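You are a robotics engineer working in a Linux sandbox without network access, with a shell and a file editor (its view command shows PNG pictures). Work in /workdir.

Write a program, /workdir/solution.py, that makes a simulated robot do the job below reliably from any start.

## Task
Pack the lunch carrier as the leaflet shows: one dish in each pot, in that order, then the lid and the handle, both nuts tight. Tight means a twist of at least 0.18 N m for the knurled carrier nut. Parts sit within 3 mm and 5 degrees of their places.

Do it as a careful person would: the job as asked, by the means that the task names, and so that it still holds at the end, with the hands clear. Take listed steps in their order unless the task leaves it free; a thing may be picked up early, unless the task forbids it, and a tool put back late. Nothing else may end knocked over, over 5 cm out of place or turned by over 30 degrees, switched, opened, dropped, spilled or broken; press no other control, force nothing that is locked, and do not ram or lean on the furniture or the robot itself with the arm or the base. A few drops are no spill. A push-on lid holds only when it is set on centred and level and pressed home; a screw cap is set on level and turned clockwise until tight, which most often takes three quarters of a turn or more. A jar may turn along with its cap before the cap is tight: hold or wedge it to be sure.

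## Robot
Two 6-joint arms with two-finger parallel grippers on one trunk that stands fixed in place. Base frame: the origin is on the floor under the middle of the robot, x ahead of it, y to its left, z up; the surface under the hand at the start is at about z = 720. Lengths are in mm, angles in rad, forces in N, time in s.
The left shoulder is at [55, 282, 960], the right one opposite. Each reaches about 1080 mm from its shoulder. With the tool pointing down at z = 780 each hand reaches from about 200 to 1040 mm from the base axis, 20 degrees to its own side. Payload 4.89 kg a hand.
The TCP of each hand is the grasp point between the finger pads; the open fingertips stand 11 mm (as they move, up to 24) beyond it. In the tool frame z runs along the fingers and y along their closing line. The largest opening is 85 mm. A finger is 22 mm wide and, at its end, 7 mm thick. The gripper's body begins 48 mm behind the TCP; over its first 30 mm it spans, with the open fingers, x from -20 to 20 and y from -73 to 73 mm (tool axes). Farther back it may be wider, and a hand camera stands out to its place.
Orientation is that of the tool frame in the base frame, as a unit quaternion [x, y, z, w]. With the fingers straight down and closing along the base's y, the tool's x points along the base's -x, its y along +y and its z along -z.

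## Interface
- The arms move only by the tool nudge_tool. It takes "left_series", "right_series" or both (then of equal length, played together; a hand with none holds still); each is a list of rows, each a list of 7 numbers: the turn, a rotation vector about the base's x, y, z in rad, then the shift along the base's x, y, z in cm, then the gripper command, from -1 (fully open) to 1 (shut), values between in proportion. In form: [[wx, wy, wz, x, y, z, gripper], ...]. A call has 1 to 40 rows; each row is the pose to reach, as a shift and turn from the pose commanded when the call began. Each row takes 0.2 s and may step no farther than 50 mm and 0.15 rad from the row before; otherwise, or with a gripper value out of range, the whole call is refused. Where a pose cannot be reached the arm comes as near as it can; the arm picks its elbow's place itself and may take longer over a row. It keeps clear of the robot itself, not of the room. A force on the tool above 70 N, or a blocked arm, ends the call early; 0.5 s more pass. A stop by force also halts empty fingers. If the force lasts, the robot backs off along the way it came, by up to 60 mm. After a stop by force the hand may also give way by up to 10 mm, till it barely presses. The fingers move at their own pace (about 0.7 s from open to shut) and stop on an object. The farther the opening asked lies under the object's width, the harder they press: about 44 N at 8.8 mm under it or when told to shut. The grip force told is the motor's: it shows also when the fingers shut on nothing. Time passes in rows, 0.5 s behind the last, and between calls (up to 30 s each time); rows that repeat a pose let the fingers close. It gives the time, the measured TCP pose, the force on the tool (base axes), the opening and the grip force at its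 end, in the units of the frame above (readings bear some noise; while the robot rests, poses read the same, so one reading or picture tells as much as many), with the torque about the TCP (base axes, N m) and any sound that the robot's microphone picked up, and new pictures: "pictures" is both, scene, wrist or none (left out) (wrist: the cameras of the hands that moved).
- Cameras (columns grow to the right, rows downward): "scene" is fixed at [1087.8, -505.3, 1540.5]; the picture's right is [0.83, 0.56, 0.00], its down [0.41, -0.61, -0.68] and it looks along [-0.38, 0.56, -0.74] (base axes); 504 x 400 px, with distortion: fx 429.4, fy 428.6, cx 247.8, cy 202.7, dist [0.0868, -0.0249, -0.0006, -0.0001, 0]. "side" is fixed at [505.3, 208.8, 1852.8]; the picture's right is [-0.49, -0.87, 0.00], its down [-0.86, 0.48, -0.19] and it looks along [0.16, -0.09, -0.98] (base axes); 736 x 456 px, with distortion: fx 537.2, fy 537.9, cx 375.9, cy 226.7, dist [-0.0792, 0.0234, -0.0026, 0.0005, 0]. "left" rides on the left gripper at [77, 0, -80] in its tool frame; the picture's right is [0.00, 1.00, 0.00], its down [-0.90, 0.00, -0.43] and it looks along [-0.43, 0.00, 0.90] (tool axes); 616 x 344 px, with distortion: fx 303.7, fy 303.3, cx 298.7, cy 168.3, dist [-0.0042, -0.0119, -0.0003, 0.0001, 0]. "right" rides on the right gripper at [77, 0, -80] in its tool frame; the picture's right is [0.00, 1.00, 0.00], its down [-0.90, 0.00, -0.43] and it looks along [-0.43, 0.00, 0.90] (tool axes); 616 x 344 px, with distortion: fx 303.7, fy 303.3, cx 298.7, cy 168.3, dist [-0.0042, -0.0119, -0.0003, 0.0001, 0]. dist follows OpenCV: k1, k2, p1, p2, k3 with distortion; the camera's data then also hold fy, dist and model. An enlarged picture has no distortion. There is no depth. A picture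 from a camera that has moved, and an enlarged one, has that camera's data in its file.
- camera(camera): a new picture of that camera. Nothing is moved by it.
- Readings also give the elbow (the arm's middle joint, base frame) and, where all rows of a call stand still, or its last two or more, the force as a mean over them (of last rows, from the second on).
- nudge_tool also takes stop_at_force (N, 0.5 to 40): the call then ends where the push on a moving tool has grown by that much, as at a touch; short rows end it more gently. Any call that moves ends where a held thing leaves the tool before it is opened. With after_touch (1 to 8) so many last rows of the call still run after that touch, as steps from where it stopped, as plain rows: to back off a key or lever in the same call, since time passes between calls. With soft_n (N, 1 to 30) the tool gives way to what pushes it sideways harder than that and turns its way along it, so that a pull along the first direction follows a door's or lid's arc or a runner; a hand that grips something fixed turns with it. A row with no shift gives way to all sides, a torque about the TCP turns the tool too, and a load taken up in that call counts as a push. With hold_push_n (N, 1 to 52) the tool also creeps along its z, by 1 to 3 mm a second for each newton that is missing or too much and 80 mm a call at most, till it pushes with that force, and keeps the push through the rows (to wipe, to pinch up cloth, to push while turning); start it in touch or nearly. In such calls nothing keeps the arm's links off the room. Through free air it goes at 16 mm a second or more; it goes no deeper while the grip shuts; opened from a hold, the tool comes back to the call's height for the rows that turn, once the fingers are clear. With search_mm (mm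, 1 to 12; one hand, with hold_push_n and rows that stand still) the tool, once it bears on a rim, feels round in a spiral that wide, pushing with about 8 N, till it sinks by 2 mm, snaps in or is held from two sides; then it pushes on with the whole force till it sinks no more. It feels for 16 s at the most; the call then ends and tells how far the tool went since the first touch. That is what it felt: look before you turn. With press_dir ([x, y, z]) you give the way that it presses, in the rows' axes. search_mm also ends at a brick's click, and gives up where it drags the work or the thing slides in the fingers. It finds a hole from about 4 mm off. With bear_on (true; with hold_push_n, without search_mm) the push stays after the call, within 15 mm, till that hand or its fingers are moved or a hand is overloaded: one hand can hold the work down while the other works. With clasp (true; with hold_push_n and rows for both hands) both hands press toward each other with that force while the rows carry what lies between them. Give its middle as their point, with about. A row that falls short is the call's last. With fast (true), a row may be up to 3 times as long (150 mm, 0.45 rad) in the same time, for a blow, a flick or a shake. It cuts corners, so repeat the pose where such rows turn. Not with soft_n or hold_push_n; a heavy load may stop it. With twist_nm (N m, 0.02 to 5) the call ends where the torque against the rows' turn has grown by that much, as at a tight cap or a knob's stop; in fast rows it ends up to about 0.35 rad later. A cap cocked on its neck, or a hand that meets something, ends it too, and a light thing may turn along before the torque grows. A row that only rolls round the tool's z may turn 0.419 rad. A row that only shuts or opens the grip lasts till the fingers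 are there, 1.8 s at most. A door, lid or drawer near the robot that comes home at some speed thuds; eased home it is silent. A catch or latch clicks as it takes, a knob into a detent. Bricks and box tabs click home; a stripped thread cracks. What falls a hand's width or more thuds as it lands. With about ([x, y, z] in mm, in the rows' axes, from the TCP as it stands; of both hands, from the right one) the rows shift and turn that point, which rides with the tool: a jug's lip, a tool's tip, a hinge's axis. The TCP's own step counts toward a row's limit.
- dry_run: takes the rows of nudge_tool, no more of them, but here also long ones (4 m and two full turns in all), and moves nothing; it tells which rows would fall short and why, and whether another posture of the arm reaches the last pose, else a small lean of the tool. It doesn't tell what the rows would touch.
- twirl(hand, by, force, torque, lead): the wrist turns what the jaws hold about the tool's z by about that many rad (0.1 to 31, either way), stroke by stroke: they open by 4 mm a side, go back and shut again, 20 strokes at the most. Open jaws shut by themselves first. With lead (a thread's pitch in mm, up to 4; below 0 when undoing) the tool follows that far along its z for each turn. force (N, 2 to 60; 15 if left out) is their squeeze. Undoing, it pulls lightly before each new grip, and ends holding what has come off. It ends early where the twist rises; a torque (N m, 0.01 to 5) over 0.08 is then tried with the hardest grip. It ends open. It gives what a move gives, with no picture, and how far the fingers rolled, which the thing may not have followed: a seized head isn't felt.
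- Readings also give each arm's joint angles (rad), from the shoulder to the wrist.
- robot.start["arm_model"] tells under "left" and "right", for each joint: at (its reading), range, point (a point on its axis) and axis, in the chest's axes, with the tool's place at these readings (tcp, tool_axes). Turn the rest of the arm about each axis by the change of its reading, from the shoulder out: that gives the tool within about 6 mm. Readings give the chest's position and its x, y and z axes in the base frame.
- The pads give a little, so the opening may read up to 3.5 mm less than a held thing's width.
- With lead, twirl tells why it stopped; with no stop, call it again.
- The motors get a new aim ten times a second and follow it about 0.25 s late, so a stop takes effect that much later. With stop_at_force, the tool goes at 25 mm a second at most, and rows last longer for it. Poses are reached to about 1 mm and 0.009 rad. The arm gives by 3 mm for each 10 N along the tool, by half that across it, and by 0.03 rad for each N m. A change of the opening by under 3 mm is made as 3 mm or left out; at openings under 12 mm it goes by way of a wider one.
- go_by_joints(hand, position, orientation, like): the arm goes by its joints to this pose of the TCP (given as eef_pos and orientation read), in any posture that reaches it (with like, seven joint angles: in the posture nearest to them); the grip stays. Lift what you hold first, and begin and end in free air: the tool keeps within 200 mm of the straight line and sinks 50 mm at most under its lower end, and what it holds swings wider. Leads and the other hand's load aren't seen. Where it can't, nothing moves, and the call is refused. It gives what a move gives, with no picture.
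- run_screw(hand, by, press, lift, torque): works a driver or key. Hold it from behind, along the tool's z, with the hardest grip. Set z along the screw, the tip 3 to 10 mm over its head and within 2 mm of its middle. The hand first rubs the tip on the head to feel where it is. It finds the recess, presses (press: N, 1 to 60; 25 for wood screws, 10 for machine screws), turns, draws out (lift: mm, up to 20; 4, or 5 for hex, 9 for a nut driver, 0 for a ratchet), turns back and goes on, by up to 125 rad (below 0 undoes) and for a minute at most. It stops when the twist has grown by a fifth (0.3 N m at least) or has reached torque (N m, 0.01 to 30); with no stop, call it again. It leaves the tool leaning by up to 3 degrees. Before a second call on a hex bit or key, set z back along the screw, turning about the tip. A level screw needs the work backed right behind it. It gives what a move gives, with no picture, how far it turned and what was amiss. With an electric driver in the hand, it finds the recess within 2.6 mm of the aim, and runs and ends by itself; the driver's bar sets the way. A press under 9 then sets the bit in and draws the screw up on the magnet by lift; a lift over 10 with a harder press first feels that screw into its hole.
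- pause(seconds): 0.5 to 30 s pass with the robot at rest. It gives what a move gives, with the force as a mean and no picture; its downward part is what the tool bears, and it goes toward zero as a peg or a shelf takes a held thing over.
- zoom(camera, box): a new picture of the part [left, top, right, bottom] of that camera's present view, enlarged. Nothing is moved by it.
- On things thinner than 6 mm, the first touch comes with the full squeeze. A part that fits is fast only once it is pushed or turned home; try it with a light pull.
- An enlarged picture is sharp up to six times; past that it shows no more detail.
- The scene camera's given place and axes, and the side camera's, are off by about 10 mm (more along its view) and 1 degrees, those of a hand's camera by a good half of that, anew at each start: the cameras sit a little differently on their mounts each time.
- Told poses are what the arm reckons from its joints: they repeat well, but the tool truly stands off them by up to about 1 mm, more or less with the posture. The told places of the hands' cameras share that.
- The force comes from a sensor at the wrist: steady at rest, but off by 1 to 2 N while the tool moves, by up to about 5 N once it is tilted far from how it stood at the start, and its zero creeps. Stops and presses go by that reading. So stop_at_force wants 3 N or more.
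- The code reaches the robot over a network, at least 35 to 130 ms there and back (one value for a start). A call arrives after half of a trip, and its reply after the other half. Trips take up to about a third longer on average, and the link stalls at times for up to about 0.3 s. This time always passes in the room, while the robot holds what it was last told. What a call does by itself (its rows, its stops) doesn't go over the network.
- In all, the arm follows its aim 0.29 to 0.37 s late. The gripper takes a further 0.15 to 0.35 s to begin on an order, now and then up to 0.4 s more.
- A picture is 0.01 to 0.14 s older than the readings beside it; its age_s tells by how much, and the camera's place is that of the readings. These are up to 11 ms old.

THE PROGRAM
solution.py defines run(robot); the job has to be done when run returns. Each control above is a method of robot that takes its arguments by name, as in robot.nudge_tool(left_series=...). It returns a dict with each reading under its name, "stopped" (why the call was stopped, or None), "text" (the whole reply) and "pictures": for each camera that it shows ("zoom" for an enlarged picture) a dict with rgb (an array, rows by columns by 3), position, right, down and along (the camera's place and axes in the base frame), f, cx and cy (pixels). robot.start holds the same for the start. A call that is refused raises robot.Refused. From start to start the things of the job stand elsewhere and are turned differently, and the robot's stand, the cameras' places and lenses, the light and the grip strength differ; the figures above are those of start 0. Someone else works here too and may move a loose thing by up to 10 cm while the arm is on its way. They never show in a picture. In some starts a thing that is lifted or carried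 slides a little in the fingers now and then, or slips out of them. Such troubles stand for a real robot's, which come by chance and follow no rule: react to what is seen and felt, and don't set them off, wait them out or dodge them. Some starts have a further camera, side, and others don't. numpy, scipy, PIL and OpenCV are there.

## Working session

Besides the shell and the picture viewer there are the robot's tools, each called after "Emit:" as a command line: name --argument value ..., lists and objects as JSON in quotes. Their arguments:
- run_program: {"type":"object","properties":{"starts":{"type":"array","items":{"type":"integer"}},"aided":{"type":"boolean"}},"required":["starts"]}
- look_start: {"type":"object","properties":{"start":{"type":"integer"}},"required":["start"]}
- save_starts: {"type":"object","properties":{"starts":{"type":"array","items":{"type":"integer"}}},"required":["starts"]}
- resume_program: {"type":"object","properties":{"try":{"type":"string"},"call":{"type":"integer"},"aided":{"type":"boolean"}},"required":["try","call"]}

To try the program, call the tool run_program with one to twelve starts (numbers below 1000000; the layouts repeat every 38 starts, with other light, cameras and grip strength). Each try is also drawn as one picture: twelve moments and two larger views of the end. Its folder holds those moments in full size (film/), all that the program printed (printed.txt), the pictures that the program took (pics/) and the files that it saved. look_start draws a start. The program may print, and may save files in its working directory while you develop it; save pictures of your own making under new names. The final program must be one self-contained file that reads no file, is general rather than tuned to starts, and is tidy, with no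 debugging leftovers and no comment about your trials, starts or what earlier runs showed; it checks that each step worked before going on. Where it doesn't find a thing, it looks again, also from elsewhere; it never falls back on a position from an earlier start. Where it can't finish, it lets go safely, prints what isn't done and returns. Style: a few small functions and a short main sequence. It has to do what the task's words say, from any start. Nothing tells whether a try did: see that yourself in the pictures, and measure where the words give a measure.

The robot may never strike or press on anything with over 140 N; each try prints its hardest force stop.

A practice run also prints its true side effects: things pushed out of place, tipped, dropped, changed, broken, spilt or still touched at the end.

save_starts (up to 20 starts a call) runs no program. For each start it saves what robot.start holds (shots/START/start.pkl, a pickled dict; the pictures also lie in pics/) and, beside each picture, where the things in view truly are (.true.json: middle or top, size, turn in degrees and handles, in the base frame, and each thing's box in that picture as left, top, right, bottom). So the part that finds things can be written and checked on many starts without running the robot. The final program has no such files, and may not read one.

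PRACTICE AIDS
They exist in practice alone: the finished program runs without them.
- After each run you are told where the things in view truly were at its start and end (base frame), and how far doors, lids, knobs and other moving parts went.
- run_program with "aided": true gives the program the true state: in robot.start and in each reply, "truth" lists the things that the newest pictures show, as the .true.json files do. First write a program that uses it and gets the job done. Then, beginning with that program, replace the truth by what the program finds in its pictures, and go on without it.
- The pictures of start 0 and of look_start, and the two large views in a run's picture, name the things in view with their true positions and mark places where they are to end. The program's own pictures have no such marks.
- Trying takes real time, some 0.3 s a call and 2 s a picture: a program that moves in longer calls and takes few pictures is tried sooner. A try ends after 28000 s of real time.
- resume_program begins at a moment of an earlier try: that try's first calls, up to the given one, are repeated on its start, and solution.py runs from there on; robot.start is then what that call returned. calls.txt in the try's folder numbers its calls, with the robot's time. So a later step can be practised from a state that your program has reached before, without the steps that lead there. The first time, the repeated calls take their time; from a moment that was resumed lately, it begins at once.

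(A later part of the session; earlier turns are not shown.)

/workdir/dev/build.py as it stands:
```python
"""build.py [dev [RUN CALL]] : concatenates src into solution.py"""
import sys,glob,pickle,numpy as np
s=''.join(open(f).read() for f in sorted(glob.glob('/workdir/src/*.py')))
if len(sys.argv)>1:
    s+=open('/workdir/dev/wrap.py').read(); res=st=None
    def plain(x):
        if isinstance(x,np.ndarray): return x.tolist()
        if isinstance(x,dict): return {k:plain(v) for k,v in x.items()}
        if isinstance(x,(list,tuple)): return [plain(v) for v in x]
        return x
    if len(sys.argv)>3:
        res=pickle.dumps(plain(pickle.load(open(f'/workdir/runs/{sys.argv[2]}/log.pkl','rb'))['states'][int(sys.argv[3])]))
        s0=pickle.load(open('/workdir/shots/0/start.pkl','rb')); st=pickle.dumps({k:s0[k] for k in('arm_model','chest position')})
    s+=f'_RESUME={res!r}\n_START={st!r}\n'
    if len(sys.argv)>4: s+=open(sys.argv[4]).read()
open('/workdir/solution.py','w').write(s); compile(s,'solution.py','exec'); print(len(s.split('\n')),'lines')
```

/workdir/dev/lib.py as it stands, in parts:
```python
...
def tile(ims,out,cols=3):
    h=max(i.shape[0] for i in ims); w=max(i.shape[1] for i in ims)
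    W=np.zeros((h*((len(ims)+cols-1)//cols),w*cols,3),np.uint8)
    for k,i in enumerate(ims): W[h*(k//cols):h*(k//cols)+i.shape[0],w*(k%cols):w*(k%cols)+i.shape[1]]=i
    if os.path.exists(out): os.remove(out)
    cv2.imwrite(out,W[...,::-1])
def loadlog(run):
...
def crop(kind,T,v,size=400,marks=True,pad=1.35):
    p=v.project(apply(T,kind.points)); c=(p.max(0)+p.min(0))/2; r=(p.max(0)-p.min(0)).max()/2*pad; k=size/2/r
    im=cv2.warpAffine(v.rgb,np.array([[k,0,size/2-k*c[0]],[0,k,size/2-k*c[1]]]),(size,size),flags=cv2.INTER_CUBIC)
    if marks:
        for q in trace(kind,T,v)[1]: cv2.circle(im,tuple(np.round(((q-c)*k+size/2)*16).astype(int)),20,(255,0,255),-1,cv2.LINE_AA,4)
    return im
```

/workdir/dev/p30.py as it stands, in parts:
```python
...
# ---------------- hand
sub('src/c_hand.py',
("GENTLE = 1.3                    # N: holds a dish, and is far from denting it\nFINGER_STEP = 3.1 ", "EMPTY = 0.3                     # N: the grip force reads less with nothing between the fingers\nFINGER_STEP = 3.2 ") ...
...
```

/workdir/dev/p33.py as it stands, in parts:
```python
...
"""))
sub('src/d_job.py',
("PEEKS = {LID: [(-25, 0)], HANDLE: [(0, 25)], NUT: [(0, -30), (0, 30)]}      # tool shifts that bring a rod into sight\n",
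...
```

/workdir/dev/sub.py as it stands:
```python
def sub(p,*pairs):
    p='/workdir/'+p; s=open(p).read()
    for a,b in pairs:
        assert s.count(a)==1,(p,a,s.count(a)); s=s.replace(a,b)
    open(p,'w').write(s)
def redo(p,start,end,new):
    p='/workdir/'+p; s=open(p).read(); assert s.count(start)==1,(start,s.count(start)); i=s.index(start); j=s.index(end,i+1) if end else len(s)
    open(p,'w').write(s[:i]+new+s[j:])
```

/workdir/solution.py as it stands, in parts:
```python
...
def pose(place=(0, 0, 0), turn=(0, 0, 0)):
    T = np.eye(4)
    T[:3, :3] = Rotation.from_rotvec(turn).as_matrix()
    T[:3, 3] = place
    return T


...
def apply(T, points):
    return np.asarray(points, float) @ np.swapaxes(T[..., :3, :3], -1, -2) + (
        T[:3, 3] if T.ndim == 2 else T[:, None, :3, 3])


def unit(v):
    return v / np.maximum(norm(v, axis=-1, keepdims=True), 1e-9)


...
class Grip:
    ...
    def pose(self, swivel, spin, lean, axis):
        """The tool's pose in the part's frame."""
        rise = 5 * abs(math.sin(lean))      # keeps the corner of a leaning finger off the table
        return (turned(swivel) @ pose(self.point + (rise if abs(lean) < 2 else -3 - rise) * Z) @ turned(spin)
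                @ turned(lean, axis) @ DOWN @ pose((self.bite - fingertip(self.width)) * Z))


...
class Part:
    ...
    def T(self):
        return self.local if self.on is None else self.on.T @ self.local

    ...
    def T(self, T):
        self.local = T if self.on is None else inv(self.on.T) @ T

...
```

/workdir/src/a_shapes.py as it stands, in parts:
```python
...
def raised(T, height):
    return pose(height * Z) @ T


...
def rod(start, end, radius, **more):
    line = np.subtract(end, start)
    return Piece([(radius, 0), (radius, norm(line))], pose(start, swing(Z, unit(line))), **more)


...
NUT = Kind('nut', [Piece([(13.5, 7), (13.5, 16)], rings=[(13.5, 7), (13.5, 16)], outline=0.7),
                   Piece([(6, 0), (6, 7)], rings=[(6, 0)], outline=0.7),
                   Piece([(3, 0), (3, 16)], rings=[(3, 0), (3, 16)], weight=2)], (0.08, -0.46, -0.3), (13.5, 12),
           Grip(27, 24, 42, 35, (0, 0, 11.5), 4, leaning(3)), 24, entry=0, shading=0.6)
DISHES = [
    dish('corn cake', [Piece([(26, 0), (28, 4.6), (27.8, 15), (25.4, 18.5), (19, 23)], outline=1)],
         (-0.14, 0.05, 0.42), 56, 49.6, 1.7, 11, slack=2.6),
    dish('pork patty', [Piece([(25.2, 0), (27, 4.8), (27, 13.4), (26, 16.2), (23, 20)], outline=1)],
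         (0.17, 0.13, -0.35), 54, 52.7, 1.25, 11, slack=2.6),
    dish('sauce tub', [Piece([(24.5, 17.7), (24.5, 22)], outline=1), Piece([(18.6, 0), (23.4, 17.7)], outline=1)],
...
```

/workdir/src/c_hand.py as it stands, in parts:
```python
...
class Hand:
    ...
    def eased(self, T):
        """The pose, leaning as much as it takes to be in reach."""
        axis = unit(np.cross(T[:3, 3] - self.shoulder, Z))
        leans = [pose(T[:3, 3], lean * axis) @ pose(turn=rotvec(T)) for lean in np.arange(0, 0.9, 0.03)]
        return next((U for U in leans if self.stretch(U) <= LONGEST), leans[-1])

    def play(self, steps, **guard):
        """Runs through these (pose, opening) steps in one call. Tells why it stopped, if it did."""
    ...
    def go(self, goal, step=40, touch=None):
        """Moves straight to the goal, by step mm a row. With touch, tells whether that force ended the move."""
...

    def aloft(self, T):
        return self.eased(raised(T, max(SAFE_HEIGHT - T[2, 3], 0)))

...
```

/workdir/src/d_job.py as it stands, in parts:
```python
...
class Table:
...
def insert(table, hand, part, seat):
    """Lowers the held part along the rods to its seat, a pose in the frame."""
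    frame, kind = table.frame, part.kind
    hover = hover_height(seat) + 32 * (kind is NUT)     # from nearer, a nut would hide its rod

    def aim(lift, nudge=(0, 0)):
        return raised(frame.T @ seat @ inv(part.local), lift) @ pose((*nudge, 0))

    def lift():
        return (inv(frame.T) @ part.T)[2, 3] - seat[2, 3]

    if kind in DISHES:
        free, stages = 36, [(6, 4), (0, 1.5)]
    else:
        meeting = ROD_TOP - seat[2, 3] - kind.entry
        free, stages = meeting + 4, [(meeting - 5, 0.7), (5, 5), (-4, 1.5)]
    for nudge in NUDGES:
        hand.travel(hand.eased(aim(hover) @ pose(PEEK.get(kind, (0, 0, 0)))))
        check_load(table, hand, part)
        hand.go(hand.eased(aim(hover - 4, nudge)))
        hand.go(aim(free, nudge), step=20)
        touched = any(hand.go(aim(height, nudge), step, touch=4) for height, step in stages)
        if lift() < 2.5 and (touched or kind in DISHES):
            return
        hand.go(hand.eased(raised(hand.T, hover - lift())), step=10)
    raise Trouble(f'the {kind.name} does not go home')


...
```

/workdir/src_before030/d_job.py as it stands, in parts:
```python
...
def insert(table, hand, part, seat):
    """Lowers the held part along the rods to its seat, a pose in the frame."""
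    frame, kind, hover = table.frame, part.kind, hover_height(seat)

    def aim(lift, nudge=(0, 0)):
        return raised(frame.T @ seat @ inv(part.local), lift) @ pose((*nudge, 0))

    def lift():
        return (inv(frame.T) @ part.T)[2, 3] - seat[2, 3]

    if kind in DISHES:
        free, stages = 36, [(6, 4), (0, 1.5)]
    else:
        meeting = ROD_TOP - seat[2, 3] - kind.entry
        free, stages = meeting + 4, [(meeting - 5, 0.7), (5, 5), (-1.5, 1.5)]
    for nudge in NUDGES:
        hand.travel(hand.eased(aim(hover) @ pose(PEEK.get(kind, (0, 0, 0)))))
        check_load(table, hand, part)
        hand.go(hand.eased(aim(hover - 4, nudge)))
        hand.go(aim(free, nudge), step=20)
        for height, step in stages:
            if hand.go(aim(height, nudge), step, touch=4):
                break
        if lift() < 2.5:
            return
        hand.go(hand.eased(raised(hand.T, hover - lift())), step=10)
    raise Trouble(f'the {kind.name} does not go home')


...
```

```bash
cd /workdir; cat > dev/p34.py <<'EOF'
from sub import *
sub('src/c_hand.py',
("    def aloft(self, T):", '''    def feel(self):
        """Presses down lightly and feels round in a spiral, till the held part drops over the rod."""
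        self.play([(self.T, self.opening)] * 3, hold_push_n=5, search_mm=5, press_dir=[0, 0, -1])

    def aloft(self, T):'''))
sub('src/d_job.py',
("""        if lift() < 2.5 and (touched or kind in DISHES):
            return
        hand.go(hand.eased(raised(hand.T, hover - lift())), step=10)
""", """        if kind is NUT and lift() > 2.5:
            hand.feel()
        if lift() < 2.5 and (touched or kind in DISHES):
            return
        if hand.go(raised(hand.T, max(free - lift(), 0)), step=4, touch=7):     # it has caught, and is not to be forced
            return
        hand.go(hand.eased(raised(hand.T, hover - lift())), step=10)
"""))
EOF
PYTHONPATH=dev python dev/p34.py; grep "see nut" runs/030_start73/log.txt | cut -c1-150 | head -20
cat > dev/t39.py <<'EOF'
from lib import *
ims=[]
for e in loadlog('030_start73'):
    if e['tag']=='rec' and e['K'] is NUT and e['n'] in (575,596):
        ims+=[crop(NUT,e['T'],v,250,pad=1.6) for v in e['get']()]
tile(ims,'/workdir/o39.png',6)
EOF
python dev/t39.py
```

```text
[ 102   159 p45]  see nut right match 0.98 [ 873.2 -118.1  730.9] yaw 1.6 tilt 0.0 ERR [1.2 0.9 0.9] yaw 0.0 tilt 0.0 0.1s
[ 106   163 p47]  see nut right match 0.80 [ 944.6 -141.5  733.9] yaw 92.9 tilt 94.3 ERR [1.5 0.  0.3] yaw 0.0 tilt 4.3 2.3s
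[ 571   897 p164]  see nut right match 0.66 [ 944.1 -141.5  735. ] yaw 95.3 tilt 90.9 ERR [ 1.1 -0.1  1.8] yaw 0.0 tilt 0.9 2.3s
[ 575   904 p165]  see nut right match 0.64 [ 952.  -148.   729.6] yaw -169.2 tilt 62.5 ERR [0.3 0.  0.3] yaw 0.0 tilt -27.5 1.4s
[ 588   930 p169]  see nut right match 0.85 [ 944.6 -141.5  733.6] yaw 101.1 tilt 93.5 ERR [ 1.6 -0.1  0.2] yaw 0.0 tilt 3.5 2.2s
[ 592   937 p171]  see nut right match 0.82 [ 944.9 -141.4  733.9] yaw 100.3 tilt 93.9 ERR [1.9 0.  0.4] yaw 0.0 tilt 3.9 2.2s
[ 596   944 p172]  see nut right match 0.68 [ 963.6 -150.1  734.1] yaw -136.6 tilt 88.4 ERR [ 7.1 -3.3  1.3] yaw 0.0 tilt -1.6 3.4s
[ 609   972 p176]  see nut right match 0.79 [ 944.6 -141.4  734.3] yaw -115.0 tilt 93.9 ERR [1.6 0.  0.7] yaw 0.0 tilt 3.9 2.2s
[ 613   978 p178]  see nut right match 0.85 [ 944.6 -141.3  733.9] yaw -128.1 tilt 93.4 ERR [1.6 0.2 0.4] yaw 0.0 tilt 3.4 2.3s
[ 617   985 p179]  see nut right match 0.85 [ 944.6 -141.2  733.9] yaw -150.9 tilt 93.8 ERR [1.5 0.3 0.4] yaw 0.0 tilt 3.8 0.1s
[ 638  1020 p183]  see nut right match 0.78 [681.7 103.7 744.2] yaw 161.1 tilt 90.7 ERR [1.7 0.6 0.1] yaw 0.0 tilt 0.7 2.2s
[ 647  1040 p187]  see nut left match 0.81 [681.8 103.1 744.2] yaw 170.8 tilt 90.5 ERR [ 1.9 -0.   0.1] yaw 0.0 tilt 0.5 2.2s
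[ 651  1049 p188]  see nut left match 0.70 [681.9 103.4 743.4] yaw -35.5 tilt 91.5 ERR [ 1.9  0.3 -0.8] yaw 0.0 tilt 1.5 0.1s
[ 689  1106 p196]  see nut left match 0.93 [842.9 -23.4 890. ] yaw -112.3 tilt 0.0 ERR [0.9 0.6 0. ] yaw 0.0 tilt 0.0 0.1s
[ 697  1116 p200]  see nut left match 0.97 [ 873.3 -118.7  730.9] yaw -28.2 tilt 0.0 ERR [1.3 0.3 0.9] yaw 0.0 tilt 0.0 0.1s
[ 701  1121 p201]  see nut left match 0.88 [ 873.2 -118.8  730.9] yaw -33.4 tilt 0.0 ERR [1.2 0.2 0.9] yaw 0.0 tilt 0.0 0.1s
[ 741  1179 p209]  see nut left match 0.89 [838.3 112.4 890. ] yaw -59.8 tilt 0.0 ERR [ 1.3  0.4 -0. ] yaw 0.0 tilt 0.0 0.1s
```

View /workdir/o39.png

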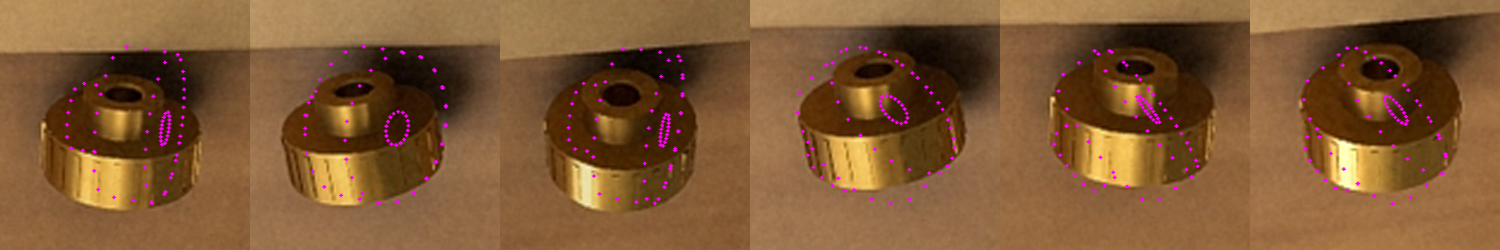

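```bash
cd /workdir; grep -H "left the tool" runs/01[5-9]_*/log.txt runs/020_*/log.txt runs/030_*/log.txt | sed 's/runs\///; s/\/log.txt//; s/stopped in//; s/the held thing left the tool;//' | cut -c1-170; grep -c "" runs/020_*/log.txt | tr '\n' ' '
```

```text
015_start17:[ 728  1128 p209]    stop right  row 4 (right hand):  [930.6, -178.4, 799.8] [0.8, -0.7, -0.4] 24.0 []
015_start19:[ 148   232 p56]    stop left  row 2 (left hand):   [729.7, -315.0, 755.0] [0.4, -1.4, 1.3] 50.1 []
015_start19:[ 206   323 p76]    stop left  row 4 (left hand):   [729.6, -315.4, 791.8] [0.8, -0.7, 0.5] 49.2 []
015_start19:[ 264   413 p96]    stop left  row 3 (left hand):   [728.1, -318.3, 789.2] [1.1, 0.3, 0.3] 50.1 []
015_start19:[ 322   503 p116]    stop left  row 3 (left hand):   [726.3, -320.3, 789.6] [1.1, 0.3, 0.2] 50.1 []
015_start19:[ 380   593 p136]    stop left  row 4 (left hand):   [724.9, -318.6, 789.6] [2.2, -0.8, 1.1] 50.1 []
016_start35:[  34   207 p2]    stop right  row 2 (right hand):  [884.8, -235.2, 757.8] [0.0, 0.5, 1.2] 52.8 []
016_start35:[  35   208 p2]    stop right  row 5 (right hand):  [885.0, -235.1, 757.3] [0.6, -0.2, 0.0] 50.5 []
016_start35:[ 105   331 p6]    stop right  row 2 (right hand):  [848.6, -371.2, 757.4] [0.7, 0.3, 0.1] 52.0 []
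016_start35:[ 145   397 p10]    stop right  row 1 (right hand):  [657.6, -269.5, 756.0] [0.4, -0.1, 0.6] 48.0 []
016_start35:[ 227   538 p14]    stop right  row 2 (right hand):  [763.7, -414.1, 751.2] [0.4, 0.4, 3.4] 50.5 []
018_start19:[  36   278 p7]    stop left  row 2 (left hand):   [729.8, -315.4, 755.3] [1.0, -1.1, 1.1] 51.3 []
019_start15:[ 350   538 p112]    stop left  row 6 (left hand):   [849.3, 31.3, 836.4] [-0.3, -0.1, 0.2] 48.3 []
019_start17:[ 301   466 p98]    stop right  row 6 (right hand):  [784.4, -268.7, 761.2] [0.3, -0.9, 0.2] 47.6 []
019_start17:[ 302   468 p98]    stop right  row 5 (right hand):  [784.2, -268.8, 801.4] [0.6, -0.1, -0.4] 56.4 []
019_start17:[ 797  1244 p207]    stop right  row 6 (right hand):  [677.8, -357.8, 758.8] [0.6, -0.1, -0.3] 46.8 []
019_start19:[ 177   283 p63]    stop left  row 6 (left hand):   [919.1, 159.9, 753.3] [0.6, 0.0, -0.1] 47.7 []
019_start19:[ 231   371 p77]    stop left  row 6 (left hand):   [919.7, 160.4, 752.3] [0.8, -0.2, 0.5] 46.5 []
019_start19:[ 393   634 p119]    stop left  row 6 (left hand):   [920.1, 160.5, 752.3] [1.7, 0.5, 2.6] 46.8 []
019_start35:[ 153   231 p58]    stop right  row 6 (right hand):  [884.1, -234.4, 758.7] [0.3, -0.1, 0.7] 48.8 []
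019_start35:[ 154   233 p58]    stop right  row 3 (right hand):  [883.9, -234.4, 758.8] [0.3, 0.2, -0.1] 45.2 []
020_start122:[ 162   256 p60]    stop right  row 5 (right hand):  [814.4, -150.8, 757.3] [-0.1, 0.3, 0.2] 52.5 []
020_start130:[ 167   263 p64]    stop left  row 5 (left hand):   [781.8, -294.9, 754.1] [-0.5, -0.1, 0.4] 52.8 []
020_start130:[ 168   265 p64]    stop left  row 5 (left hand):   [781.9, -295.0, 753.7] [-0.7, 0.0, 1.2] 50.4 []
020_start130:[ 319   517 p103]    stop left  row 5 (left hand):   [694.8, 435.5, 814.0] [-1.3, 0.0, 0.5] 0.0 []
020_start130:[ 388   651 p122]    stop right  row 5 (right hand):  [663.9, -309.8, 751.3] [-0.8, -0.6, 1.6] 47.5 []
020_start130:[ 465   816 p142]    stop left  row 5 (left hand):   [608.3, -219.4, 751.3] [-2.2, -0.3, -0.4] 50.9 []
020_start135:[ 159   255 p58]    stop right  row 5 (right hand):  [794.8, -355.9, 758.4] [0.2, 0.6, -0.2] 52.3 []
020_start138:[ 313   512 p98]    stop right  row 5 (right hand):  [917.4, -302.9, 759.2] [-0.3, 0.5, -0.2] 48.0 []
020_start138:[ 466   793 p138]    stop left  row 5 (left hand):   [718.2, -7.8, 832.2] [0.1, 0.1, 0.2] 0.0 []
020_start145:[ 294   481 p102]    stop right  row 5 (right hand):  [722.1, -344.5, 758.3] [-0.2, 0.8, 0.7] 51.2 []
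020_start146:[ 160   267 p58]    stop right  row 5 (right hand):  [809.4, -221.6, 794.9] [0.1, 0.7, 0.2] 48.4 []
020_start146:[ 190   313 p67]    stop right  row 3 (right hand):  [809.1, -221.5, 753.6] [-0.4, 0.6, 1.8] 52.7 []
020_start146:[ 348   586 p107]    stop right  row 5 (right hand):  [655.0, -301.2, 758.4] [-0.5, 0.3, 1.2] 48.4 []
020_start146:[ 545   923 p159]    stop right  row 6 (right hand):  [928.3, -192.5, 985.4] [0.6, 0.6, 0.5] 22.0 ['heard: thud']
020_start146:[ 693  1147 p227]    stop right  row 5 (right hand):  [812.7, -74.1, 933.6] [1.4, 1.4, -0.8] 23.6 []
020_start149:[ 236   396 p78]    stop right  row 5 (right hand):  [846.3, -371.3, 758.6] [0.2, -0.4, 0.9] 50.8 []
020_start149:[ 237   398 p78]    stop right  row 5 (right hand):  [846.1, -371.3, 758.0] [0.1, 0.2, 0.5] 48.0 []
030_start71:[ 115   172 p48]    stop left  row 5 (left hand):   [890.1, 253.1, 813.5] [0.1, -0.3, -0.3] 0.0 []
030_start71:[ 425   658 p124]    stop left  row 5 (left hand):   [592.9, -202.9, 751.3] [-0.3, 1.0, 0.5] 48.0 []
030_start73:[ 131   209 p53]    stop left  row 18 (left hand):  [789.4, 38.6, 831.2] [-0.5, 0.0, -0.1] 0.0 []
030_start73:[ 371   580 p112]    stop left  row 5 (left hand):   [619.2, 445.6, 816.4] [-0.5, 0.5, 0.1] 0.0 []
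runs/020_start120/log.txt:12 runs/020_start122/log.txt:42 runs/020_start130/log.txt:289 runs/020_start132/log.txt:10 runs/020_start133/log.txt:198 runs/020_start135/log.txt:188 runs/020_start138/log.txt:204 runs/020_start139/log.txt:117 runs/020_start145/log.txt:163 runs/020_start146/log.txt:238 runs/020_start147/log.txt:119 runs/020_start149/log.txt:157 
```

```bash
cd /workdir; cat > dev/p35.py <<'EOF'
from sub import *
redo('src/d_job.py', "    # A squeezed dish looks smaller", "def check_load", '''    # A squeezed dish looks smaller, so only a clear change of its bearing counts; it stays midway between the fingers.
    slide, across = eye + unit(apply(T, kind.middle) - eye) * norm(part.middle - eye) - part.middle, part.on.T[:3, 1]
    slide -= (slide @ across) * across
    return pose(slide * (norm(slide) > 2.5)) @ part.T


''')
EOF
PYTHONPATH=dev python dev/p35.py; python dev/build.py dev; sed -n '/^def held_pose/,/^def set_down/p;/^def free_places/,/^def carry/p' src/d_job.py; python -m pyflakes solution.py 2>&1 | head
```

```text
1440 lines
def held_pose(part, view):
    """How the part sits in the fingers."""
    kind, eye = part.kind, view.eye[:3, 3]
    free = 1, 1, kind in (POT, LID), 1, 1, 1
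    T = max((fit(kind, [view], start, free=free) for start in (part.T, align(kind, [view], part.T, 24))),
            key=lambda T: match(kind, [view], T))
    if kind.eared:
        T = polish(kind, [view], T, free)
    if match(kind, [view], T, 3 if kind in DISHES else None) < FAIR_MATCH:
        raise Trouble(f'the {kind.name} has slipped')
    if kind not in DISHES:
        return T
    # A squeezed dish looks smaller, so only a clear change of its bearing counts; it stays midway between the fingers.
    slide, across = eye + unit(apply(T, kind.middle) - eye) * norm(part.middle - eye) - part.middle, part.on.T[:3, 1]
    slide -= (slide @ across) * across
    return pose(slide * (norm(slide) > 2.5)) @ part.T


def check_load(table, hand, part):
    """Measures how the part sits in the fingers and where the frame's rods stand, in one picture."""
    view, sideways = hand.look(), (0, 0, 0, 1, 1, 0)
    part.T = held_pose(part, view)
    T, score = table.fit_carrier([view], table.frame.T, sideways)
    if score < FAIR_MATCH:
        raise Trouble('the frame has shifted')
    view.behind(table.others(table.frame))
    table.frame.T = fit(replace(FRAME, pieces=THREADS), [view], T, (4, 3, 2, 2), sideways)


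def hover_height(seat):
    """How far above its seat a part is clear of the rods."""
    return ROD_TOP + 14 - seat[2, 3]


def insert(table, hand, part, seat):
    """Lowers the held part along the rods to its seat, a pose in the frame."""
    frame, kind = table.frame, part.kind
    hover = hover_height(seat) + 32 * (kind is NUT)     # from nearer, a nut would hide its rod

    def aim(lift, nudge=(0, 0)):
        return raised(frame.T @ seat @ inv(part.local), lift) @ pose((*nudge, 0))

    def lift():
        return (inv(frame.T) @ part.T)[2, 3] - seat[2, 3]

    if kind in DISHES:
        free, stages = 36, [(6, 4), (0, 1.5)]
    else:
        meeting = ROD_TOP - seat[2, 3] - kind.entry
        free, stages = meeting + 4, [(meeting - 5, 0.7), (5, 5), (-4, 1.5)]
    for nudge in NUDGES:
        hand.travel(hand.eased(aim(hover) @ pose(PEEK.get(kind, (0, 0, 0)))))
        check_load(table, hand, part)
        hand.go(hand.eased(aim(hover - 4, nudge)))
        hand.go(aim(free, nudge), step=20)
        touched = any(hand.go(aim(height, nudge), step, touch=4) for height, step in stages)
        if kind is NUT and lift() > 2.5:
            hand.feel()
        if lift() < 2.5 and (touched or kind in DISHES):
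            return
        if hand.go(raised(hand.T, max(free - lift(), 0)), step=4, touch=7):     # it has caught, and is not to be forced
            return
        hand.go(hand.eased(raised(hand.T, hover - lift())), step=10)
    raise Trouble(f'the {kind.name} does not go home')


def set_down(hand, part, place):
def free_places(table, part):
    """A few places on the board with room for the part, those that both hands reach first."""
    solids, places = solids_of(table.others(part)), []
    room = np.vstack([part.kind.points @ turned(a)[:3, :3] for a in around(4)])
    for place in sorted(table.flat_places, key=lambda place: max(hand.stretch(tool(place)) for hand in table.hands)):
        if all(norm(place - other) > 70 for other in places) and clearance(solids, place + room) > 10:
            places.append(place)
    return places[:6]


def restage(table, part, daring):
    """Stands the part in a better place: upright or, if it is a nut that lies far over, more nearly so."""
    kind, places, choice = part.kind, free_places(table, part), None
    for lean in (0, 0.85, 1.57, 1.7, 1.8) if kind is NUT else (0,):
        bearings = around(6) if lean else around(4)[2:3 + kind.eared]
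        goals = [resting(kind, place, lean, bearing) for place in places for bearing in bearings][:12]
        choice = choice or goals and plan(table, part, goals, LIFT, daring)
    if not choice:
        raise Trouble(f'no way to grasp the {kind.name}')
    hand, grasp, start, end = choice
    pick(table, hand, part, grasp, start)
    set_down(hand, part, end)
    release(hand)
    return hand


def carry(table, part, daring):
python3.13: No module named pyflakes
```

```bash
cd /workdir; cat > dev/p36.py <<'EOF'
from sub import *
sub('src/d_job.py',
("(5, 5), (-4, 1.5)]", "(5, 5), (-8, 1.5)]"),
("""        touched = any(hand.go(aim(height, nudge), step, touch=4) for height, step in stages)
""", """        for height, step in stages:
            if hand.go(aim(height, nudge), step, touch=4):
                break
"""),
("        if lift() < 2.5 and (touched or kind in DISHES):\n", "        if lift() < 2.5 and (kind is not NUT or lift() > -3.5):     # beside its rod, a nut goes deeper\n"))
EOF
PYTHONPATH=dev python dev/p36.py; python dev/build.py dev
```

```text
1442 lines
```

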